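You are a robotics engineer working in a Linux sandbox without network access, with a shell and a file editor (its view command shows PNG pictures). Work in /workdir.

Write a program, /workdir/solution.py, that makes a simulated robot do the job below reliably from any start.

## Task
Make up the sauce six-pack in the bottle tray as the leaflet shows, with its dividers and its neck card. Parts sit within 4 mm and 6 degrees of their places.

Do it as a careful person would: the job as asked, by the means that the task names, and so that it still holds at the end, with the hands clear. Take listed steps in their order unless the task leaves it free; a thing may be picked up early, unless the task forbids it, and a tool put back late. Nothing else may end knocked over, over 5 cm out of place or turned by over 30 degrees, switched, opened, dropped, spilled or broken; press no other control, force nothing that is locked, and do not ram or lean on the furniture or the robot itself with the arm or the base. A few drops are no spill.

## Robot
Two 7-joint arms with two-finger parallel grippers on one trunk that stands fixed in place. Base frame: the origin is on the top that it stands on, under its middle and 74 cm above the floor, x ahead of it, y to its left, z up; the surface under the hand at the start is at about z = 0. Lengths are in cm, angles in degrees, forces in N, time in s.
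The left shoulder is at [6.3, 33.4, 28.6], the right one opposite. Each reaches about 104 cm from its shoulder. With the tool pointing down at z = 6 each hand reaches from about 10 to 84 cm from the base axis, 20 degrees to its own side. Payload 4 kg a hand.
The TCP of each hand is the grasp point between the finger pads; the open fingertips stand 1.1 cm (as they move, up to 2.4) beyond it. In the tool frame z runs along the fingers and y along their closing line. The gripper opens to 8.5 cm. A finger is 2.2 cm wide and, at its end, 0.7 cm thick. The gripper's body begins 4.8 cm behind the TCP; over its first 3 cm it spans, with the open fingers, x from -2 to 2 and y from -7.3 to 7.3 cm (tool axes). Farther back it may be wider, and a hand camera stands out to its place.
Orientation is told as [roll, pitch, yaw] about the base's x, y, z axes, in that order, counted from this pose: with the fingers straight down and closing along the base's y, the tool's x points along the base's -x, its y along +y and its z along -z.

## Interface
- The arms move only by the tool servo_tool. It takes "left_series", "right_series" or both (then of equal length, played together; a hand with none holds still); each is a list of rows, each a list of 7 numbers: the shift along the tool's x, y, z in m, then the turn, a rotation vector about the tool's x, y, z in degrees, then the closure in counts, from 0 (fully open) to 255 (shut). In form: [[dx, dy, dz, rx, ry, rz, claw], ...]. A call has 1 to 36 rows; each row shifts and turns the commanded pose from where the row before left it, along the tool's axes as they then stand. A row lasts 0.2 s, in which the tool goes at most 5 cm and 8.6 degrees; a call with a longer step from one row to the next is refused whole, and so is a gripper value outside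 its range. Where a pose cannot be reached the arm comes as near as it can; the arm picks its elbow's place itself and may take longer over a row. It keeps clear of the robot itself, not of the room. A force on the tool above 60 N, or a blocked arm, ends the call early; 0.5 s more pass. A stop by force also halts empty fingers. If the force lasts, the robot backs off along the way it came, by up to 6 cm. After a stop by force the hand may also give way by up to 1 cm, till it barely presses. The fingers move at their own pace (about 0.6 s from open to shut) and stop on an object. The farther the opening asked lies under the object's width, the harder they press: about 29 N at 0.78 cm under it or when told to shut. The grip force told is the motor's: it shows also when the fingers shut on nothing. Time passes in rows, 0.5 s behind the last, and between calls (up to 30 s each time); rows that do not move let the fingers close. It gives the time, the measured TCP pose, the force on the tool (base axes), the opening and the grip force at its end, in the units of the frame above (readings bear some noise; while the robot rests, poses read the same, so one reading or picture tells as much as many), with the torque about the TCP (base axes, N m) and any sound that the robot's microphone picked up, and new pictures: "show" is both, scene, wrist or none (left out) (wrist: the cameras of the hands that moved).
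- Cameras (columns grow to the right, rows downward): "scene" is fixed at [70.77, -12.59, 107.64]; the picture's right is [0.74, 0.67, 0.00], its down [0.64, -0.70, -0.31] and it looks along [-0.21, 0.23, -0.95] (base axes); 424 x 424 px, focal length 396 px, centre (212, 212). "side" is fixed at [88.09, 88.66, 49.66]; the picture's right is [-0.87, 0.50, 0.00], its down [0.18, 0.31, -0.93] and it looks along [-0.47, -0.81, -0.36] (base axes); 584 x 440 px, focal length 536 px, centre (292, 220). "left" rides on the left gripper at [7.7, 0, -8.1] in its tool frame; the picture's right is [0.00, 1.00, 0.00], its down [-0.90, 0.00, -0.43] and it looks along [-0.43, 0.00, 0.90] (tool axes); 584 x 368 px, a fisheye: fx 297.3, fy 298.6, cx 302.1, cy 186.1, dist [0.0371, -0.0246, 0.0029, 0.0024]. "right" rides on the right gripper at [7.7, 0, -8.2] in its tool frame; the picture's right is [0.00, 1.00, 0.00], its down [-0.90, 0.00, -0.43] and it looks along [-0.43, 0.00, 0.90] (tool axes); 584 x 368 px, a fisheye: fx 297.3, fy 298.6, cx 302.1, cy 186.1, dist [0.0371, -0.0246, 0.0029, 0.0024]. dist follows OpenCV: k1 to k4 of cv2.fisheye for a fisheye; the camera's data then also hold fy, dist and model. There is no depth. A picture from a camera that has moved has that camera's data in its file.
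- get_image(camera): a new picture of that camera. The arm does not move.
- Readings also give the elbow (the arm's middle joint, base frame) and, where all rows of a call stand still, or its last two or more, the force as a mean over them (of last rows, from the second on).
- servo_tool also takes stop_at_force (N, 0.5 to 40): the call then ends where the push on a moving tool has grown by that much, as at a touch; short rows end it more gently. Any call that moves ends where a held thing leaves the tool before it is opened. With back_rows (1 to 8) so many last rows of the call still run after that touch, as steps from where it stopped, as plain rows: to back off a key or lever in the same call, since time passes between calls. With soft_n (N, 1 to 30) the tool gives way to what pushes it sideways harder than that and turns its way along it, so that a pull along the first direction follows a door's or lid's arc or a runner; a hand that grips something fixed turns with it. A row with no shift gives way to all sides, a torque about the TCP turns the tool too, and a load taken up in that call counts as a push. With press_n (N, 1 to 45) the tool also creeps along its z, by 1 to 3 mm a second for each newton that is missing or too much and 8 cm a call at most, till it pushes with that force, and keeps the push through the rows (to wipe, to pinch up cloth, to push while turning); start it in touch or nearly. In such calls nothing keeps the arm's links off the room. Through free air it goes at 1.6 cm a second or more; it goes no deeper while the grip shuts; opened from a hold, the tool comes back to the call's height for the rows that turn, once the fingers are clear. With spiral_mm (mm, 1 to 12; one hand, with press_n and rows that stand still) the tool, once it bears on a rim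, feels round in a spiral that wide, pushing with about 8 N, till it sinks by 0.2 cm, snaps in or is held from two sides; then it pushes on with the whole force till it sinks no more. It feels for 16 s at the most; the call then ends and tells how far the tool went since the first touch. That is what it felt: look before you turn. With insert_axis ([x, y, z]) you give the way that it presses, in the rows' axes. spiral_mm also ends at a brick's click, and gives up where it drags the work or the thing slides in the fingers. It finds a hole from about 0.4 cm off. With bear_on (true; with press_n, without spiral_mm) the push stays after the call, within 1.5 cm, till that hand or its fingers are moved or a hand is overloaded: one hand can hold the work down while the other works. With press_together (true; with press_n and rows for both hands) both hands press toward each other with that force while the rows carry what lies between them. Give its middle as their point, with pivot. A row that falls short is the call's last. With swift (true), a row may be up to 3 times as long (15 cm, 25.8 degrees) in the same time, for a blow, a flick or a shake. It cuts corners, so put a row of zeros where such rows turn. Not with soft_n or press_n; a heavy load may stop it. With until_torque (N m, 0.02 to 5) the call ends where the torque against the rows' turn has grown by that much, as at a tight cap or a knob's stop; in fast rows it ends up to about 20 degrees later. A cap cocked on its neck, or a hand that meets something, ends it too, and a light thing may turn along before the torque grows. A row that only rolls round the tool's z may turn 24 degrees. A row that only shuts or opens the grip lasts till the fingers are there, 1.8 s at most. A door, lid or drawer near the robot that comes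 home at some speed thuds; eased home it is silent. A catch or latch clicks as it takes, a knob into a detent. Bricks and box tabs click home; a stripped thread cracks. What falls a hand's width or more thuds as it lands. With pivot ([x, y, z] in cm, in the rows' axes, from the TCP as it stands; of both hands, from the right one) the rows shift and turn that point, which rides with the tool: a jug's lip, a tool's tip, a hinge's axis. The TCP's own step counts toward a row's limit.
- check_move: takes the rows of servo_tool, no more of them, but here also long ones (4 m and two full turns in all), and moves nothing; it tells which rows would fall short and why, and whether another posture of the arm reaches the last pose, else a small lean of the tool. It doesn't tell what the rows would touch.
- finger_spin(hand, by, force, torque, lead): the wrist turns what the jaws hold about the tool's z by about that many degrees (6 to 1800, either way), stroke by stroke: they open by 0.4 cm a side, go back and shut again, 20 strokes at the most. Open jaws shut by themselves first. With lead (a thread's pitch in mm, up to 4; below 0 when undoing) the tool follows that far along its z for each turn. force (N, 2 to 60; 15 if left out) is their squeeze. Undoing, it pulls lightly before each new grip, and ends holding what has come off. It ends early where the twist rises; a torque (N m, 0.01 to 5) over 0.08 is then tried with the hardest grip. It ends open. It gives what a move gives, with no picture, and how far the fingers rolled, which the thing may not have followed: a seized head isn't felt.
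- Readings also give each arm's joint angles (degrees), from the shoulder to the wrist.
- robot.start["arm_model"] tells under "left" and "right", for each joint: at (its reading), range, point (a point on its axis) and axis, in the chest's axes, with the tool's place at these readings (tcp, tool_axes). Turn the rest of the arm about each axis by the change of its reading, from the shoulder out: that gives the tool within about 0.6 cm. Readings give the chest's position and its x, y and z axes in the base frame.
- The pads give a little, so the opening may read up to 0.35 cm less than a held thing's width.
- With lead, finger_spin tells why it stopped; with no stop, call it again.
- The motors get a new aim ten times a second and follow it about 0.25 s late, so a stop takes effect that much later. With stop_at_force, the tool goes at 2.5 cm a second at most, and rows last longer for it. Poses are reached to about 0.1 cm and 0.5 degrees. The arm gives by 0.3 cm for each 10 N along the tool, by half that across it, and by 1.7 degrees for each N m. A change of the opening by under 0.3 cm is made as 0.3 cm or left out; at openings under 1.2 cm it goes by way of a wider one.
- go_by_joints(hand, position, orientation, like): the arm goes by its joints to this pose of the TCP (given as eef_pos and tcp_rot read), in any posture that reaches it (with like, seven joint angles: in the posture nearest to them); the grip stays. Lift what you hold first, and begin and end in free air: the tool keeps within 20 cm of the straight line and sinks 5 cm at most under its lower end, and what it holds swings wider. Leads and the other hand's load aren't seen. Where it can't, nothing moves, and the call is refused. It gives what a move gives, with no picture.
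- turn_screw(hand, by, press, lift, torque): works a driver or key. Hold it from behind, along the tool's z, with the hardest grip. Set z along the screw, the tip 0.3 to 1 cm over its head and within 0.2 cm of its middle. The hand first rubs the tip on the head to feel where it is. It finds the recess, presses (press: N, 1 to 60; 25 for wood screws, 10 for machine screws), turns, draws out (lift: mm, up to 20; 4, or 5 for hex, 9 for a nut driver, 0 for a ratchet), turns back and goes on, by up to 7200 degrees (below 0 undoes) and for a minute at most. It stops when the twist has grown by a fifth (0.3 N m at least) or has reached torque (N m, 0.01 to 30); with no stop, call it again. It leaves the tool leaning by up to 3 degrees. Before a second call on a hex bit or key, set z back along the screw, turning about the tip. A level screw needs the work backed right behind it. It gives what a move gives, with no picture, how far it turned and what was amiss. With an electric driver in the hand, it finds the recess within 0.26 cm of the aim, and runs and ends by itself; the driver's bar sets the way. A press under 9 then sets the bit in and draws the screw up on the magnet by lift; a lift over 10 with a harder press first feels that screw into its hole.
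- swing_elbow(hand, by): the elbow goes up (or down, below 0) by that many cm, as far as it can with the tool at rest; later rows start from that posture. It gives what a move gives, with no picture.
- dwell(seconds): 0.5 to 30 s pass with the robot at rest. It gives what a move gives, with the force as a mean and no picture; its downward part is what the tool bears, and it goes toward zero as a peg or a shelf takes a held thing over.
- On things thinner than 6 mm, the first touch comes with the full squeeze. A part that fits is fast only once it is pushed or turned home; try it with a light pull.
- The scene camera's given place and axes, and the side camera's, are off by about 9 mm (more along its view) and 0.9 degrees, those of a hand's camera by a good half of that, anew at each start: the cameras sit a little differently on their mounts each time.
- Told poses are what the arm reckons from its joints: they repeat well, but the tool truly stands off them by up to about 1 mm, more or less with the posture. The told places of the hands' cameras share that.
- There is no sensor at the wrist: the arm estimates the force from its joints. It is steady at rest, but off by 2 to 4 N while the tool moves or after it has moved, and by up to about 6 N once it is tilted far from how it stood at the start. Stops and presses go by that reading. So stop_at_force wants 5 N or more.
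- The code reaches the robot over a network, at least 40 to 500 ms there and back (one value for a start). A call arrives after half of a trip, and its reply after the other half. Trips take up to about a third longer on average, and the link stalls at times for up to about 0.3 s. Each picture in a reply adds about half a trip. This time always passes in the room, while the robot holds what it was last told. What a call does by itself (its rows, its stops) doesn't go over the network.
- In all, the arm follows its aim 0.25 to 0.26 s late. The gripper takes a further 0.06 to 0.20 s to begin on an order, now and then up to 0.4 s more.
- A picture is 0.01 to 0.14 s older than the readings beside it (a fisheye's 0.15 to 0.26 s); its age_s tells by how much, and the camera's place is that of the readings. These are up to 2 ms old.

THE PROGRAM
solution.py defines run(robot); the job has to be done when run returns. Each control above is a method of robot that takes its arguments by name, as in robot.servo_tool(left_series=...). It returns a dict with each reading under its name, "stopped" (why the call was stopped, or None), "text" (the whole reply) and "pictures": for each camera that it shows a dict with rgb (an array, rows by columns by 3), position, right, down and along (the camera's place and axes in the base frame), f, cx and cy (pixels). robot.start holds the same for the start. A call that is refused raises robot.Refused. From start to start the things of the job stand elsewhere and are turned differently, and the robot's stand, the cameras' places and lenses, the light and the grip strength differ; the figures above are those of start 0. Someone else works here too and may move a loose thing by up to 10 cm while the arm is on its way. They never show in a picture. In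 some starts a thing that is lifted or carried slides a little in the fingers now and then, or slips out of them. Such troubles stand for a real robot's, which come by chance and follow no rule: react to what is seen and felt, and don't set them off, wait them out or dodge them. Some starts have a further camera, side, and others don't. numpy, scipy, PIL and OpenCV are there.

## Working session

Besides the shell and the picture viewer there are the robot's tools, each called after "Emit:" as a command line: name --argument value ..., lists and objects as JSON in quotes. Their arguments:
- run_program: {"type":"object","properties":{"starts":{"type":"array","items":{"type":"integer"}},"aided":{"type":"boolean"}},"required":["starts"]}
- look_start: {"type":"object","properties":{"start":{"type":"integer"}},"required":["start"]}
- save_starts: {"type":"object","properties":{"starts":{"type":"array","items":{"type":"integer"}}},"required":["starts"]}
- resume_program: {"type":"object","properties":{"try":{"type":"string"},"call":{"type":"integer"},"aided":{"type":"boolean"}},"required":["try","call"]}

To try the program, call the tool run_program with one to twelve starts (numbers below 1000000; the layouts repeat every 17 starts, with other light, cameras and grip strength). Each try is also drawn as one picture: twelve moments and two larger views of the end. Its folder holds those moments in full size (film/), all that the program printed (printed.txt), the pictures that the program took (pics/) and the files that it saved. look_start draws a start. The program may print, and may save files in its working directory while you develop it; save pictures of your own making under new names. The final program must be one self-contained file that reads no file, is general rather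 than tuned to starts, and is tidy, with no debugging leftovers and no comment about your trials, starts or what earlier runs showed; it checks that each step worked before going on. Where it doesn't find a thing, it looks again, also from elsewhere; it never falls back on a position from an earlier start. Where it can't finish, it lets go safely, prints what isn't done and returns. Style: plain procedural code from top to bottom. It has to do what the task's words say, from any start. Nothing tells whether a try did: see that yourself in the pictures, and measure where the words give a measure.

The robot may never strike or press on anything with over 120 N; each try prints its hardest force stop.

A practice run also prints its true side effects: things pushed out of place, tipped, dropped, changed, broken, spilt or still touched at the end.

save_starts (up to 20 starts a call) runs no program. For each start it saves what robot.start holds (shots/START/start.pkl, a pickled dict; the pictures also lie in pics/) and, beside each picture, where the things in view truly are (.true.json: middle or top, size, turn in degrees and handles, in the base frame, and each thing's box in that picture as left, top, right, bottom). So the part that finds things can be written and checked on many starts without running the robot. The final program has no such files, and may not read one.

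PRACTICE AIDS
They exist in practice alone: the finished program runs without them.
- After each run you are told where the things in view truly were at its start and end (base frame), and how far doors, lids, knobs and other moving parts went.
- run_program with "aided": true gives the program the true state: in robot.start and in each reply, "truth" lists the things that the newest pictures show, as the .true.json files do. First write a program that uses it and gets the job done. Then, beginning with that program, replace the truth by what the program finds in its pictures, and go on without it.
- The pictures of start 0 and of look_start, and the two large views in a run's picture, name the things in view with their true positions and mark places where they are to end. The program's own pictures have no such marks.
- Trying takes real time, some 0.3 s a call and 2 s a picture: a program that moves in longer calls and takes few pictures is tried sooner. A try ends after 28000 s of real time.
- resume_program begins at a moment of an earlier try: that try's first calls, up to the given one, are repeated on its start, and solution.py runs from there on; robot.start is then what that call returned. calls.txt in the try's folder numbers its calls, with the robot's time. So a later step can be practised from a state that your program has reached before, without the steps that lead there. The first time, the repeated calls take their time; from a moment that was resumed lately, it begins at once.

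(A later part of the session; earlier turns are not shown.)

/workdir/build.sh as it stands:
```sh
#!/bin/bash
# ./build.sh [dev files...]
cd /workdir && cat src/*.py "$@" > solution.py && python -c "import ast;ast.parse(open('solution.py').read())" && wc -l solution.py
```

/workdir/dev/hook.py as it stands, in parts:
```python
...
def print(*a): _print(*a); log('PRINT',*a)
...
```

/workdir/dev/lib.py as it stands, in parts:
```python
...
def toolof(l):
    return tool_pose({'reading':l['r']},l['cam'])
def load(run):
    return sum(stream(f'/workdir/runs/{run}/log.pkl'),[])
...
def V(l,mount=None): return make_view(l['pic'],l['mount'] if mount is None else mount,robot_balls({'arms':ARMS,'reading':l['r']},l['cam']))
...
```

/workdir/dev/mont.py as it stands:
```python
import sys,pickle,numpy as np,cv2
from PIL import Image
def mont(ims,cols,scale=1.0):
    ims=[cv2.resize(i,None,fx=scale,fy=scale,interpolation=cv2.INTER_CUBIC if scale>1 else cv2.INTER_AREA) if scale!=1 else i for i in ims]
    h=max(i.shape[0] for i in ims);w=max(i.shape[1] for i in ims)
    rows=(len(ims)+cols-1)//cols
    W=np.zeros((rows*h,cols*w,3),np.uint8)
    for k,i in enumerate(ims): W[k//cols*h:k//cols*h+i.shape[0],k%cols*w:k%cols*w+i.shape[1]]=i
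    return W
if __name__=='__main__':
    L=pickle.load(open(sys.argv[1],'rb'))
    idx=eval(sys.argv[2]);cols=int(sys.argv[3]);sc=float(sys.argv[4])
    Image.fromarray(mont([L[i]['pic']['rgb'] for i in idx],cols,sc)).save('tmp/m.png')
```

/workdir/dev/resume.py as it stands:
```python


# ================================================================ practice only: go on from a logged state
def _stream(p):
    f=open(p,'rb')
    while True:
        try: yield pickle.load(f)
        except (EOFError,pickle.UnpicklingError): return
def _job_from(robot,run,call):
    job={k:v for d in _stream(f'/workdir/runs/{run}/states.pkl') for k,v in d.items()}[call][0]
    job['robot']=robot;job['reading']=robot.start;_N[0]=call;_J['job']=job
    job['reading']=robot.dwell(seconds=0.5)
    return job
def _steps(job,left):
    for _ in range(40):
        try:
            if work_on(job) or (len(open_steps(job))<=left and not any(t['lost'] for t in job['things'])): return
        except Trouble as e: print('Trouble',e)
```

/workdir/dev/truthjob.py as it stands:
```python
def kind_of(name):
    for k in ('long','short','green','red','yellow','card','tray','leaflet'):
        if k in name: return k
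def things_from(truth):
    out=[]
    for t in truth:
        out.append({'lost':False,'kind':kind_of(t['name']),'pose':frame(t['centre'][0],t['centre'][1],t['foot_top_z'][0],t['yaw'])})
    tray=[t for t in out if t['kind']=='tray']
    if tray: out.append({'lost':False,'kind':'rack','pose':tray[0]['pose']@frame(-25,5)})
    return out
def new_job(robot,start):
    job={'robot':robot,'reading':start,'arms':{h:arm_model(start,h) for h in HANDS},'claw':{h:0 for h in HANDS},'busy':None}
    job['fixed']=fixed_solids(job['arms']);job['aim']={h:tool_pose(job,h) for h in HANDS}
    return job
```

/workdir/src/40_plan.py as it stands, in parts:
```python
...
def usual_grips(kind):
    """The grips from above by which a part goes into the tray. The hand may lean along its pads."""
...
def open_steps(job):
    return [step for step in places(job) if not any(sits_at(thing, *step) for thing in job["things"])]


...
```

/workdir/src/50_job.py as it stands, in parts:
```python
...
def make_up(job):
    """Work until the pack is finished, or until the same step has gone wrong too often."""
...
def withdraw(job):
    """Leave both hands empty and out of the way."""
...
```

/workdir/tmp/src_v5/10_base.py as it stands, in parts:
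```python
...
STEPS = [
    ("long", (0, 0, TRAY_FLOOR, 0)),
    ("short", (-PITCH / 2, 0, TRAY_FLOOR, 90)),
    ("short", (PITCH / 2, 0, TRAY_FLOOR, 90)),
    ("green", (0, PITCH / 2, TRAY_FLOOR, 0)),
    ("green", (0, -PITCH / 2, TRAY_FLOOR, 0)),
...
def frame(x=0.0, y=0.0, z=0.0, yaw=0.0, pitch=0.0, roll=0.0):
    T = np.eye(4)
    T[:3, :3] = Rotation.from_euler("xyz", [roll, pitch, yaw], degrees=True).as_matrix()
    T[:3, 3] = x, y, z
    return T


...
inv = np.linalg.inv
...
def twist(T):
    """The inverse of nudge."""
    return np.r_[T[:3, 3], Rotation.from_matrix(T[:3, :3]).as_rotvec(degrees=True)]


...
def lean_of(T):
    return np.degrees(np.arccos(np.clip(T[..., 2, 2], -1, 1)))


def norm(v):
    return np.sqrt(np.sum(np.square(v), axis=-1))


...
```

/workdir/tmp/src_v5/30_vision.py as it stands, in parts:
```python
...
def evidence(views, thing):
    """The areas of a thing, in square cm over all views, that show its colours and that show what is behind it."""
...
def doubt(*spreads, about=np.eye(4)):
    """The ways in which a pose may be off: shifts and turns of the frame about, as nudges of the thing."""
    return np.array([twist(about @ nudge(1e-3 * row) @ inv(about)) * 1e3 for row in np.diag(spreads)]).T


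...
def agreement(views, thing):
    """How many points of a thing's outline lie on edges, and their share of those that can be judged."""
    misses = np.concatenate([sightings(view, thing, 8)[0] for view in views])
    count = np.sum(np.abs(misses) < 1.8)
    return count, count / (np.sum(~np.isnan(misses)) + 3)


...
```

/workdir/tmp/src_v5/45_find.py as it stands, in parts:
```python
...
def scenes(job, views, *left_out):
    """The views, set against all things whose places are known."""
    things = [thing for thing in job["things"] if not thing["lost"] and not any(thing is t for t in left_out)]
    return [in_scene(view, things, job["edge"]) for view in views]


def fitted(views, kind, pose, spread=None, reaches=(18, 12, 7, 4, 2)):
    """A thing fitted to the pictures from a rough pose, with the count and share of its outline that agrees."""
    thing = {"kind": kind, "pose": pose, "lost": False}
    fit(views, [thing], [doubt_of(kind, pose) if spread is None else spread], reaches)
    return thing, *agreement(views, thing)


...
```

```bash
cd /workdir; cat > tmp/o2.py <<'E'
exec(open('dev/lib.py').read())
import re
H=pickle.load(open('tmp/held.pkl','rb'))
def grips(h):
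    lean=float(re.findall(r'lean (\d+) to',h['prev'])[-1]);return [g for g in usual_grips(h['kind']) if abs(180-lean_of(g['tool'])-lean)<1]
def nominal(h):
    l=h['l'];tool=toolof(l);tray=[t for t in l['things'] if t['kind']=='tray'][0]
    pl=[tray['pose']@frame(*o) for k,o in STEPS if k==h['kind']]
    c=[(lean_of(tool@inv(g['tool']))+min(norm((tool@inv(g['tool'])-p)[:2,3]) for p in pl),i) for i,g in enumerate(grips(h))]
    return tool,grips(h)[min(c)[1]]['tool']
def scene(h):
    l=h['l'];tool,g=nominal(h)
    job={'things':l['things'],'edge':h['edge']}
    placed=[t for t in l['things'] if t['kind']==h['kind']]
    return scenes(job,[V(l)])
if __name__=='__main__':
  for i,h in enumerate(H):
    if h['kind']=='card': continue
    tool,g=nominal(h);T=tool@inv(g);vs=scene(h)
    a=agreement(vs,{'kind':h['kind'],'pose':T});e0=evidence(vs,{'kind':h['kind'],'pose':T})
    t,n,s=fitted(vs,h['kind'],T,doubt(.4,.1,.5,4,4,4,about=g),(30,18,12,7,3,2))
    print(i,h['run'],h['kind'],a[0],round(a[1],2),np.round(e0,1),'|',n,round(s,2),np.round(evidence(vs,t),1),twist(inv(T)@t['pose']).round(1),h['nxt'][0].split('->')[1][:42] if h['nxt'] else '')
E
OMP_NUM_THREADS=1 python tmp/o2.py | cut -c1-190
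```

```text
0 012_start11 long 88 0.37 [0.5 0. ] | 125 0.42 [0.8 0. ] [-0.3 -0.   0.  -0.4  0.4 -0.2]  (True, array([ 0.04,  0.02,  0.03,  0.1 ,
1 012_start11 short 0 0.0 [0.4 0. ] | 73 0.31 [0.4 0. ] [-0.1 -0.4 -0.  -2.9 -0.1  1.5]  (True, array([-0.03, -0.01, -0.01, -0.2 ,
2 012_start11 short 7 0.08 [0. 0.] | 8 0.09 [0. 0.] [ 0.   0.   0.  -0.1 -0.   0.5]  (True, array([ 0.03,  0.  ,  0.06, -0.1 ,
4 012_start12 long 2 0.02 [0.2 0. ] | 54 0.15 [0.4 0. ] [ 1.  -0.3 -0.2 -0.2 -7.9 -3.2]  (True, array([-0.23,  0.02, -0.27,  0.13,
5 012_start12 short 51 0.38 [0. 0.] | 54 0.4 [0. 0.] [-0.   0.  -0.1  0.1  0.5  0.4]  (True, array([ 0.05, -0.06, -0.29, -0.1 ,
6 012_start12 short 103 0.46 [0.1 0. ] | 104 0.45 [0.1 0. ] [-0.4  0.   0.3  0.2  6.3 -0.1]  (True, array([-0.03, -0.04,  0.01, -0.02,
8 012_start15 long 45 0.25 [0.7 0. ] | 98 0.89 [0.5 0. ] [-0.   0.2  0.3  3.   2.6 -0.8]  (True, array([ 0.02,  0.  ,  0.02, -0.06,
9 012_start15 short 17 0.23 [0.1 0. ] | 14 0.17 [0.2 0. ] [-0.4 -0.3 -0.2 -2.6  2.2 -0.4]  (True, array([-0.02,  0.02,  0.04, -0.12,
10 012_start15 short 3 0.04 [0.1 0. ] | 19 0.28 [0.1 0. ] [-0.4 -0.1 -0.2 -2.1  1.4  4.4]  (True, array([-0.03,  0.05, -0.01,  0.06,
12 012_start16 long 58 0.22 [0.7 0. ] | 103 0.47 [0.3 0. ] [ 0.7 -0.1  0.1  0.8 -3.6  0.9]  (True, array([-0.01,  0.02,  0.05,  0.03,
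13 012_start16 short 1 0.0 [0.1 0. ] | 58 0.23 [0.1 1.2] [ 0.5  1.1 -0.6 10.7 -6.2  0.8]  (True, array([0.04, 0.01, 0.  , 0.09, 0. 
14 012_start16 short 1 0.02 [0.1 0. ] | 5 0.1 [0.1 0. ] [-0.7  0.1 -0.5  1.1  2.8 -0.4]  (True, array([ 0.  ,  0.02,  0.06, -0.06,
16 012_start19 long 124 0.56 [0.2 0. ] | 94 0.53 [0.2 0. ] [ 0.3  0.1  0.3  0.6 -0.9  0.2]  (True, array([ 0.02,  0.01,  0.01,  0.05,
17 012_start19 short 81 0.62 [0.2 0. ] | 49 0.36 [0.2 0. ] [-0.4 -0.3 -0.3 -2.7  1.6  0.5]  (True, array([ 0.01,  0.05,  0.01,  0.1 ,
18 012_start19 short 9 0.04 [0.8 0. ] | 93 0.6 [0.4 0. ] [-0.   0.3  0.6  3.1  3.5 -1. ]  (True, array([ 0.03, -0.01,  0.04, -0.19,
20 012_start2 long 21 0.15 [0. 0.] | 27 0.22 [0. 0.] [ 0.1 -0.3  0.5 -1.9 -1.4  0.5]  (True, array([-0.02,  0.01,  0.03, -0.1 ,
21 012_start2 short 1 0.01 [0. 0.] | 55 0.38 [0. 0.] [ 0.   0.1 -0.3 -0.4  3.6 -0.3]  (True, array([ 0.18,  0.  , -0.5 ,  0.26,
22 012_start2 short 0 0.0 [0.2 0. ] | 67 0.47 [0.3 0. ] [-0.4  0.1 -0.9  0.3  3.7 -0.1]  (True, array([ 0.05, -0.01, -0.02, -0.15,
24 012_start20 long 36 0.4 [0. 0.] | 38 0.42 [0. 0.] [ 0.   0.   0.   0.4 -0.4 -0.1]  (True, array([-0.02, -0.01,  0.02,  0.1 ,
25 012_start20 short 26 0.33 [0. 0.] | 29 0.29 [0. 0.] [ 0.4  0.3  0.1  2.9 -0.6 -1.4]  (True, array([-0.01,  0.01, -0.01,  0.  ,
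26 012_start20 short 24 0.31 [0. 0.] | 30 0.27 [0. 0.] [-0.1 -0.5  0.3 -5.3 -2.1 -2.6]  (True, array([ 0.06, -0.02,  0.05, -0.  ,
28 012_start21 long 17 0.2 [0.7 0. ] | 128 0.68 [0.9 0. ] [ 0.3 -0.1  0.1  0.2 -1.6 -0.6]  (True, array([-0.03, -0.03,  0.06,  0.  ,
29 012_start21 short 20 0.22 [0.1 0. ] | 17 0.24 [0.1 0. ] [ 0.3  0.   0.2  0.4  0.3 -0.2]  (True, array([ 0.02,  0.  ,  0.07, -0.2 ,
30 012_start21 short 0 0.0 [0.1 0. ] | 3 0.06 [0.1 0. ] [ 0.2  0.   0.1  0.2 -0.4 -0.2]  (True, array([-0.02, -0.02,  0.01,  0.1 ,
32 012_start3 long 55 0.45 [0. 0.] | 102 0.33 [0. 0.] [-0.1  0.  -0.2 -0.5  1.5 -0.6]  (True, array([-0.03, -0.04, -0.02, -0.1 ,
33 012_start3 short 0 0.0 [0. 0.] | 14 0.06 [0. 0.] [-0.1  0.3  0.5 -0.6  1.  -5.2]  (True, array([ 0.01,  0.04, -0.05, -0.  ,
34 012_start3 short 0 0.0 [0. 0.] | 9 0.15 [0.  0.9] [-0.1  1.   0.3  7.9  1.8  6.3]  (True, array([ 0.01,  0.05, -0.02, -0.  ,
36 012_start5 long 36 0.11 [0.4 0. ] | 86 0.42 [0.7 0. ] [1.8 0.3 0.2 1.8 2.9 2.1]  (True, array([ 0.  ,  0.03, -0.  ,  0.18,
37 012_start5 short 95 0.63 [0.2 0. ] | 45 0.46 [0.1 0. ] [-0.4  0.1 -0.5  0.6  1.8  1. ]  (True, array([-0.04, -0.01,  0.  ,  0.19,
38 012_start5 short 19 0.23 [0.1 0. ] | 14 0.18 [0.1 0. ] [-0.5 -0.  -0.4 -1.6  2.1  3. ]  (True, array([-0.06,  0.02,  0.01,  0.05,
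40 013_start100 long 0 0.0 [0.2 0. ] | 42 0.42 [0.3 0. ] [ 0.2 -0.   0.   0.6 -0.4  0.2]  (True, array([ 0.02, -0.03,  0.04,  0.09,
41 013_start100 short 51 0.25 [0.2 0. ] | 92 0.56 [0.2 0. ] [-0.4 -0.   0.1  0.4  5.7  0.1]  (True, array([ 0.03, -0.01,  0.02, -0.18,
42 013_start100 short 0 0.0 [0. 0.] | 22 0.17 [0.  1.1] [ 0.2  0.5 -0.  -0.5  2.3 12.2]  (True, array([-0.02,  0.04,  0.01,  0.08,
44 013_start102 long 179 0.77 [1.4 0. ] | 37 0.32 [1.1 0. ] [ 0.8 -0.1  0.1 -1.6 -7.4 -0.7]  (True, array([-0.  ,  0.02, -0.  ,  0.  ,
45 013_start102 short 156 0.83 [1.9 0. ] | 157 0.83 [1.9 0. ] [ 0.  -0.  -0.1 -0.1 -0.7 -0. ]  (True, array([-0.02,  0.04, -0.02, -0.  ,
46 013_start102 short 18 0.25 [0.1 0. ] | 15 0.23 [0.1 0. ] [ 0.4  0.1  0.2  1.3 -0.8 -2.3]  (True, array([-0.01,  0.04,  0.06, -0.1 ,
48 013_start103 long 7 0.05 [0. 0.] | 35 0.13 [0. 0.] [-0.4  1.  -0.2  8.9  4.2 -1.9]  (True, array([-0.05, -0.04, -0.  , -0.1 ,
49 013_start103 short 1 0.01 [0. 0.] | 8 0.11 [0. 0.] [-0.2  0.   0.  -0.   0.2 -0. ]  (True, array([ 0.03, -0.02,  0.06, -0.1 ,
50 013_start103 short 2 0.05 [0. 0.] | 14 0.23 [0.  0.6] [ 0.3  1.  -0.1  8.2 -0.9  4.7]  (True, array([ 0.07,  0.01, -0.01, -0.2 ,
52 013_start104 long 15 0.08 [0.2 0. ] | 57 0.31 [0.2 0. ] [-0.  -0.   0.1  0.3 -0.  -0.3]  (True, array([ 0.02,  0.01,  0.02, -0.13,
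53 013_start104 short 37 0.28 [0.2 0. ] | 14 0.12 [0.1 0. ] [-0.5  0.2 -0.3  2.5  2.  -2.2]  (True, array([-0.  ,  0.02,  0.05, -0.21,
54 013_start104 short 118 0.45 [0.9 0. ] | 100 0.48 [0.9 0. ] [ 0.2  0.  -0.1 -0.4 -0.8  0.1]  (True, array([ 0.05,  0.02,  0.04, -0.11,
56 013_start105 long 0 0.0 [0. 0.] | 88 0.31 [0. 0.] [ 0.  -0.1 -0.1 -0.5 -0.2 -0.2]  (True, array([-0.04,  0.01, -0.  , -0.  ,
57 013_start105 short 1 0.0 [0. 0.] | 9 0.04 [0. 0.] [ 0.1 -0.  -0.   0.  -0.1  0.1]  (True, array([ 0.04, -0.06,  0.02,  0.  ,
58 013_start105 short 0 0.0 [0. 0.] | 0 0.0 [0. 0.] [ 0.9 -0.5  0.5 -3.8 -1.8 -1.5]  (True, array([-0.02,  0.01, -0.03,  0.  ,
60 013_start106 long 158 0.63 [1.5 0. ] | 31 0.28 [0.8 0. ] [ 0.3 -0.1 -0.1 -1.5 -1.5 -0.3]  (True, array([-0.02, -0.03,  0.01, -0.  ,
61 013_start106 short 28 0.33 [0.1 0. ] | 15 0.48 [0.1 0. ] [ 0.2 -0.2  0.2 -1.8  0.  -2. ]  (True, array([-0.02,  0.04,  0.06, -0.1 ,
62 013_start106 short 30 0.34 [0.1 0. ] | 31 0.38 [0.1 0. ] [ 0.   0.  -0.   0.3 -0.  -0.4]  (True, array([ 0.01,  0.02,  0.03,  0.2 ,
64 013_start107 long 1 0.01 [0.1 0. ] | 41 0.1 [0.1 0. ] [-0.6 -0.5 -0.6 -1.4 10.4 -3.5]  (True, array([-0.02,  0.01,  0.03, -0.06,
65 013_start107 short 20 0.19 [0.1 0. ] | 24 0.32 [0.1 0. ] [-0.6  0.   0.1  0.6 -1.4 -0.2]  (True, array([ 0.02, -0.01,  0.06,  0.35,
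66 013_start107 short 43 0.28 [0.1 0. ] | 50 0.39 [0.1 0. ] [-0.5 -0.1 -0.3 -2.6  2.5  4.6]  (True, array([-0.02,  0.01,  0.  ,  0.02,
68 013_start108 long 1 0.01 [0. 0.] | 35 0.29 [0. 0.] [ 0.   0.   0.  -0.1 -0.1  1.5]  (True, array([ 0.01,  0.02,  0.02, -0.1 ,
69 013_start108 short 37 0.22 [0. 0.] | 92 0.48 [0. 0.] [-0.2 -0.1 -0.3 -0.2  2.1 -0.6]  (True, array([0.07, 0.09, 0.04, 0.1 , 0. 
70 013_start108 short 18 0.12 [0. 0.] | 68 0.3 [0. 0.] [-0.3 -0.8 -0.9 -6.6  2.8  2.4]  (True, array([ 0.02, -0.02, -0.04, -0.1 ,
72 013_start109 long 4 0.01 [0. 0.] | 34 0.08 [0. 0.] [ 0.3 -0.   0.4  0.4 -3.7 -0. ]  (True, array([-0.  ,  0.05,  0.06,  0.16,
73 013_start109 short 68 0.38 [0.1 0. ] | 85 0.37 [0.1 0. ] [ 0.2 -0.   0.  -0.1 -0.5  0.2]  (True, array([ 0.03,  0.01,  0.  , -0.08,
74 013_start109 short 0 0.0 [0. 0.] | 24 0.16 [0. 1.] [-0.5  0.3 -0.8 -2.8  6.6 11.2]  (True, array([ 0.03,  0.02,  0.05,  0.06,
75 013_start110 long 69 0.23 [0. 0.] | 92 0.25 [0. 0.] [ 0.1 -0.9 -0.3 -6.3 -1.4  3.3]  (True, array([ 0.02, -0.03,  0.01, -0.  ,
76 013_start110 short 0 0.0 [0. 0.] | 16 0.07 [0.  0.6] [-0.8 -0.6  0.1 -6.1  5.2 -1.6]  (True, array([ 0.04, -0.01, -0.03,  0.1 ,
77 013_start110 short 0 0.0 [0. 0.] | 13 0.22 [0. 1.] [-0.3 -0.9  0.3 -6.6  1.7 -8.2]  (True, array([-0.03,  0.  , -0.02,  0.3 ,
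79 013_start111 long 5 0.03 [0. 0.] | 43 0.2 [0. 0.] [ 0.   0.1  0.2  0.7 -1.6  1.4]  (True, array([ 0.04, -0.04, -0.02, -0.2 ,
80 013_start111 short 50 0.46 [0. 0.] | 21 0.16 [0.  0.1] [-0.8  1.1 -1.2 11.6  5.2 -5.1]  (True, array([-0.04,  0.01,  0.01, -0.  ,
81 013_start111 short 0 0.0 [0. 0.] | 18 0.18 [0.  1.1] [-0.2  1.  -0.1  7.4  1.4  7.1]  (True, array([ 0.  ,  0.03, -0.02,  0.2 ,
83 016_start203 long 0 0.0 [0.2 0. ] | 68 0.19 [0.1 0. ] [-0.1  0.1  1.   1.3  1.2 -0.3]  (True, array([-0.05, -0.01,  0.03, -0.15,
84 016_start203 short 6 0.02 [0.1 0. ] | 53 0.2 [0.1 0. ] [ 0.1  0.1  0.  -0.4 -0.8  0.2]  (True, array([ 0.01,  0.  , -0.02, -0.18,
85 016_start203 short 0 0.0 [0.1 0. ] | 11 0.19 [0.1 0. ] [-0.6 -0.3 -0.3 -3.3  2.4  1.9]  (True, array([ 0.01,  0.01, -0.01, -0.02,
86 016_start204 long 0 0.0 [0. 0.] | 41 0.15 [0. 0.] [-0.2 -0.1 -0.   0.9  0.2 -3. ]  (True, array([ 0.04, -0.02, -0.03, -0.  ,
87 016_start204 short 0 0.0 [0. 0.] | 8 0.13 [0. 1.] [-0.1  0.9  0.2  6.6  1.8  7.6]  (True, array([-0.02,  0.04,  0.01,  0.1 ,
88 016_start204 short 33 0.56 [0. 0.] | 32 0.32 [0. 0.] [-0.2  0.3 -0.2  3.5  1.5 -1.2]  (True, array([ 0.05, -0.05,  0.01, -0.  ,
89 016_start205 long 4 0.05 [0.4 0. ] | 43 0.17 [0.4 0. ] [-0.  -0.1  0.  -0.8  0.2 -2.6]  (True, array([-0.03,  0.  ,  0.03, -0.1 ,
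90 016_start206 long 122 0.61 [0. 0.] | 124 0.45 [0. 0.] [-0.1 -0.  -0.2 -1.   0.9  0. ]  (True, array([-0.3 , -0.03, -0.01, -0.12,
91 016_start206 short 35 0.39 [0. 0.] | 41 0.57 [0. 0.] [-0.2  0.2 -0.2  1.5  0.8 -0.3]  (True, array([-0.34, -0.01, -1.03, -0.2 ,
92 016_start206 short 59 0.32 [0.1 0. ] | 56 0.34 [0.2 0. ] [-0.3  0.2  0.1  1.1  3.4  1.8]  (True, array([ 0.18,  0.  , -0.51,  0.09,
101 016_start207 long 70 0.52 [0.9 0. ] | 101 0.8 [0.9 0. ] [-0.2 -0.1 -0.1 -0.5  2.3 -0.2]  (True, array([-0.03,  0.01, -0.01, -0.1 ,
102 016_start207 short 64 0.74 [0.9 0. ] | 58 0.76 [0.8 0. ] [-0.1 -0.  -0.2  0.   1.6 -0.2]  (True, array([ 0.01,  0.02, -0.01, -0.1 ,
103 016_start207 short 66 0.77 [0.9 0. ] | 63 0.8 [1.1 0. ] [ 0.   0.  -0.3  0.4  0.1 -0.2]  (True, array([ 0.07, -0.  ,  0.01,  0.1 ,
105 016_start209 long 5 0.01 [2.8 0.9] | 195 0.77 [2.7 0. ] [ 1.9  0.1 -0.8 -1.8 -7.2  0.1]  (True, array([-0.24, -0.01, -0.3 , -0.01,
106 016_start209 short 0 0.0 [0. 0.] | 8 0.1 [0. 0.] [-0.5 -0.   0.1  0.   0.3  0.5]  (True, array([-0.03,  0.02, -0.06, -0.2 ,
107 016_start209 short 22 0.32 [0. 0.] | 12 0.6 [0. 0.] [ 0.7 -0.1  0.4 -1.7 -1.3  2.2]  (True, array([ 0.03, -0.02,  0.04, -0.  ,
109 016_start211 long 207 0.53 [1.9 0. ] | 75 0.62 [0.9 0. ] [ 1.2 -0.1  0.5 -0.5 -4.  -1.8]  (True, array([ 0.04,  0.07, -0.03, -0.13,
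110 016_start211 short 7 0.03 [0.5 0. ] | 116 0.62 [0.5 0. ] [ 0.  -0.2  0.1 -4.4  0.3 -0.8]  (True, array([ 0.03, -0.  , -0.02,  0.11,
111 016_start211 short 41 0.3 [0.3 0. ] | 17 0.5 [0.2 0. ] [-0.4 -0.1 -0.8  1.2  2.4 -4.9]  (True, array([-0.02,  0.04,  0.03, -0.08,
113 017_start209 short 0 0.0 [0. 0.] | 13 0.05 [0. 0.] [-0.7  0.2  0.9 -0.9  3.4 -0.6]  (True, array([ 0.02,  0.  , -0.  ,  0.1 ,
114 020_start300 long 16 0.06 [0.1 0. ] | 89 0.29 [0.1 0. ] [ 0.   0.  -0.1 -0.3  0.1  0.9]  (True, array([ 0.01, -0.04, -0.01, -0.  ,
115 020_start300 short 4 0.02 [0. 0.] | 28 0.12 [0. 0.] [-0.2  0.2  0.2  2.2 -0.2  1.1]  (True, array([ 0.01,  0.04, -0.01, -0.1 ,
116 020_start300 short 0 0.0 [0. 0.] | 20 0.22 [0. 0.] [-0.4 -0.1 -0.2 -0.1  1.5  1.9]  (True, array([ 0.04, -0.01, -0.02,  0.1 ,
118 020_start301 long 0 0.0 [0. 0.] | 27 0.08 [0. 0.] [ 0.3  0.   0.2 -0.7 -3.4 -1. ]  (True, array([ 0.04,  0.03, -0.08,  0.  ,
119 020_start301 short 0 0.0 [0. 0.] | 20 0.16 [0.  0.9] [ 0.5  0.5 -0.2 -2.3  5.  11.7]  (True, array([-0.02,  0.03,  0.01,  0.04,
120 020_start301 short 0 0.0 [0. 0.] | 31 0.22 [0.  0.8] [-0.4  0.2 -0.9 -4.4  7.  11.1]  (True, array([ 0.01,  0.03, -0.01,  0.02,
122 020_start302 long 74 0.24 [0. 0.] | 87 0.23 [0. 0.] [ 0.  -1.  -0.4 -8.2 -0.5  3.9]  (True, array([ 0.01, -0.01,  0.02,  0.  ,
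123 020_start302 short 0 0.0 [0. 0.] | 9 0.12 [0. 0.] [ 0.1 -0.2  0.6 -1.4  1.4 -4.2]  (True, array([ 0.22, -0.04,  0.02, -0.  ,
124 020_start302 short 0 0.0 [0. 0.] | 8 0.04 [0. 0.] [-0.2 -0.   0.   0.   0.2  0.2]  (True, array([ 0.02,  0.  , -0.01,  0.3 ,
126 020_start303 long 9 0.08 [0. 0.] | 11 0.04 [0. 0.] [ 0.1 -0.2  0.2 -0.5 -0.9  0.5]  (True, array([ 0.04,  0.04, -0.01,  0.1 ,
127 020_start303 short 30 0.28 [0. 0.] | 30 0.14 [0. 0.] [-0.2  1.1 -0.4  8.2  0.3 -2.3]  (True, array([ 0.  ,  0.04, -0.  , -0.  ,
128 020_start303 short 0 0.0 [0. 0.] | 19 0.29 [0.  0.7] [ 0.3  1.   0.4  8.5 -1.3  4.3]  (True, array([ 0.04,  0.02, -0.  , -0.1 ,
129 020_start304 long 3 0.03 [1.1 0. ] | 20 0.16 [0.4 0. ] [ 0.  -0.2 -0.1 -1.8 -0.1  6.6]  (False, array([ 2.56, -0.09, -3.59, -0.02
130 020_start304 long 52 0.19 [0.3 0. ] | 126 0.48 [0.3 0. ] [ 0.  -0.3 -0.  -2.2 -0.5  1.5]  (True, array([-0.01, -0.02,  0.05,  0.2 ,
131 020_start304 short 59 0.28 [0.3 0. ] | 86 0.41 [0.3 0. ] [-0.4  0.1 -0.4  0.3  2.7  0.1]  (True, array([-0.04, -0.  , -0.02, -0.1 ,
132 020_start304 short 0 0.0 [0. 0.] | 5 0.08 [0. 0.] [-0.6  0.3 -0.5  3.3  2.6 -1.1]  (True, array([-0.06,  0.03,  0.02, -0.07,
134 020_start305 long 0 0.0 [0. 0.] | 27 0.07 [0. 0.] [ 0.2 -0.   0.2  0.  -2.6 -1.6]  (True, array([-0.03,  0.02,  0.03, -0.12,
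135 020_start305 short 23 0.13 [0.1 0. ] | 29 0.1 [0.1 0.1] [ 0.4 -0.8 -0.7 -7.5 -6.8 -2. ]  (True, array([-0.01,  0.05,  0.01, -0.13,
136 020_start305 short 0 0.0 [0. 0.] | 38 0.31 [0.  0.3] [-0.5  0.1 -0.3 -1.3  2.6  5.5]  (True, array([-0.03, -0.  , -0.  ,  0.03,
138 020_start306 long 48 0.42 [0. 0.] | 59 0.5 [0. 0.] [-0.  -0.   0.   0.2 -0.  -0.1]  (True, array([ 0.01, -0.02, -0.01, -0.  ,
139 020_start306 short 3 0.04 [0. 0.] | 2 0.03 [0. 0.] [-0.   0.   0.  -0.   0.  -0.1]  (True, array([-0.03,  0.07,  0.03, -0.1 ,
140 020_start306 short 0 0.0 [0. 0.] | 15 0.23 [0.  0.7] [-0.   1.   0.3  7.5  1.8  6.3]  (True, array([-0.03, -0.03, -0.02, -0.1 ,
142 020_start307 long 0 0.0 [0. 0.] | 28 0.09 [0.1 0. ] [-0.4 -0.1 -0.  -1.4  0.1 -2.8]  (True, array([ 0.03, -0.04, -0.01, -0.1 ,
143 020_start307 short 0 0.0 [0. 0.] | 35 0.17 [0.1 1.8] [-1.1  0.3 -0.2  4.   3.1  7.3]  (True, array([-0.05, -0.01, -0.04,  0.1 ,
144 020_start307 short 3 0.08 [0. 0.] | 24 0.41 [0. 0.] [ 1.   0.9  0.4  8.2 -3.9 -0.3]  (True, array([-0.03,  0.02,  0.03, -0.1 ,
146 020_start308 long 75 0.42 [0. 0.] | 83 0.52 [0. 0.] [-0.   0.  -0.2  0.4  0.6  0.4]  (True, array([ 0.11,  0.01, -0.07,  0.15,
147 020_start308 short 0 0.0 [0. 0.] | 21 0.15 [0.  1.7] [-1.1  0.2 -0.7 -3.2  4.9 13.6]  (True, array([-0.05,  0.02,  0.03,  0.22,
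148 020_start308 short 0 0.0 [0.1 0. ] | 38 0.28 [0.1 0. ] [ 0.1  0.2  0.   1.9 -0.  -1.4]  (True, array([ 0.03, -0.02, -0.01,  0.15,
150 020_start309 long 171 0.45 [1.4 0. ] | 206 0.68 [0.9 0. ] [ 0.1  0.  -0.1  0.7  0.2  1.5]  (True, array([ 0.02,  0.  ,  0.01, -0.1 ,
151 020_start309 short 78 0.33 [0.9 0. ] | 44 0.26 [0.7 0. ] [-0.3 -0.1  0.   0.   0.2  1.6]  (True, array([ 0.01,  0.01, -0.  , -0.1 ,
152 020_start309 short 10 0.11 [0.1 0. ] | 0 0.0 [0.1 0. ] [ 0.   0.1  0.   0.5 -0.1  0.1]  (True, array([ 0.16, -0.02, -0.42,  0.1 ,
154 020_start310 long 12 0.08 [0.1 0. ] | 49 0.19 [0.1 0.5] [-0.6  0.8  0.4  7.9  6.7 -0.3]  (True, array([-0.03, -0.03, -0.  ,  0.1 ,
155 020_start310 short 0 0.0 [0. 0.] | 14 0.22 [0.  0.7] [0.1 1.  0.5 8.5 1.  5.4]  (True, array([-0.01, -0.01, -0.05, -0.1 ,
156 020_start310 short 1 0.03 [0. 0.] | 14 0.25 [0.  0.4] [ 0.3  1.   0.1  8.  -0.5  3.8]  (True, array([-0.01,  0.05, -0.01, -0.2 ,
158 020_start311 long 27 0.07 [0. 0.] | 32 0.08 [0. 0.] [ 0.3  0.  -0.2 -0.6 -3.   0.2]  (True, array([-0.01, -0.01,  0.02, -0.02,
159 020_start311 short 1 0.01 [0. 0.] | 87 0.54 [0. 0.] [-0.6 -0.3  0.2 -4.4  0.3 -0.2]  (True, array([-0.03,  0.01,  0.08,  0.2 ,
160 020_start311 short 0 0.0 [0. 0.] | 7 0.1 [0.  0.1] [-0.5 -0.1 -0.2  1.6  2.8 -7.2]  (True, array([-0.01, -0.03, -0.01,  0.05,
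```

```bash
cd /workdir; rm tmp/held.pkl; cat > dev/x1.py <<'E'
def _run(robot):
    job=_job_from(robot,'020_start303',198)
    make_up(job); withdraw(job); print([k for k,_ in open_steps(job)])
E
./build.sh dev/hook.py dev/resume.py dev/x1.py
```

```text
2121 solution.py
```

Emit:
resume_program --try "020_start303" --call 198

```text
start 303: the program ran to its end; ended at 692 s after 157 calls; force stops 0; side effects: none; picture: runs/021_start303/film.png
truly, at the start (base frame, cm): long divider middle [11.0, 0.0, 3.5], turned 90.0 degrees; short divider middle [19.0, 0.0, 3.5], turned 90.0 degrees; short divider middle [15.0, 0.0, 3.5], turned 90.0 degrees; red sauce bottle middle [18.6, 41.1, 6.5], turned -23.0 degrees; red sauce bottle middle [9.8, 20.6, 6.5], turned -121.0 degrees; green sauce bottle middle [-5.3, 56.7, 6.5], turned 102.0 degrees; green sauce bottle middle [34.7, 27.3, 6.5], turned -62.0 degrees; yellow sauce bottle middle [5.0, 53.8, 6.5], turned 81.0 degrees; yellow sauce bottle middle [16.0, 67.7, 6.5], turned -120.0 degrees; neck card middle [30.4, 2.9, 3.2], turned -14.0 degrees; bottle tray middle [20.0, 25.0, 2.6], turned 90.0 degrees
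truly, at the end (base frame, cm): long divider middle [19.9, 24.8, 3.2], turned -90.0 degrees; short divider middle [19.9, 22.2, 3.2], turned 180.0 degrees; short divider middle [19.9, 27.5, 3.2], turned 0.0 degrees; red sauce bottle middle [22.7, 19.6, 6.7], turned 175.0 degrees; red sauce bottle middle [17.4, 30.2, 6.7], turned -134.0 degrees; green sauce bottle middle [22.7, 24.9, 6.7], turned 71.0 degrees; green sauce bottle middle [17.3, 24.9, 6.7], turned -42.0 degrees; yellow sauce bottle middle [22.7, 30.4, 6.7], turned 51.0 degrees; yellow sauce bottle middle [17.3, 19.7, 6.7], turned -155.0 degrees; neck card middle [19.9, 25.0, 12.5], turned 90.0 degrees
[]
t 691.7 calls 355 cpu 19 MB 176
```

```bash
cd /workdir; cp -r src tmp/src_v6; ./build.sh dev/hook.py; ls runs/021_start303; df -h . | tail -1; cat dev/sum.py
```

```text
2100 solution.py
calls.txt
film
film.png
log.pkl
log.txt
pics
printed.txt
solution.py
states.pkl
/dev/vda        252G  7.8G   74G  10% /
import sys,glob,re
for d in sorted(glob.glob(f'/workdir/runs/{sys.argv[1]}_*'),key=lambda d:int(re.findall(r'\d+',d)[-1])):
    print('##',d.split('/')[-1])
    try: t=open(d+'/log.txt').read().split('\n')
    except: continue
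    for l in t:
        if re.search(r'stopped|PRINT|find_again ->|REFUSED|Traceback|Error|approach -> \(False|sits_right -> \(False|GONE|INJECT|DRAG|drag ->|put_back|ONWARD|plan_step -> .* grip (4.6|2.6,3.4)|find_things -> \[.+\]$',l): print('  ',l.replace('; the commanded pose is now the measured one','')[:int(sys.argv[2]) if len(sys.argv)>2 else 150])
```

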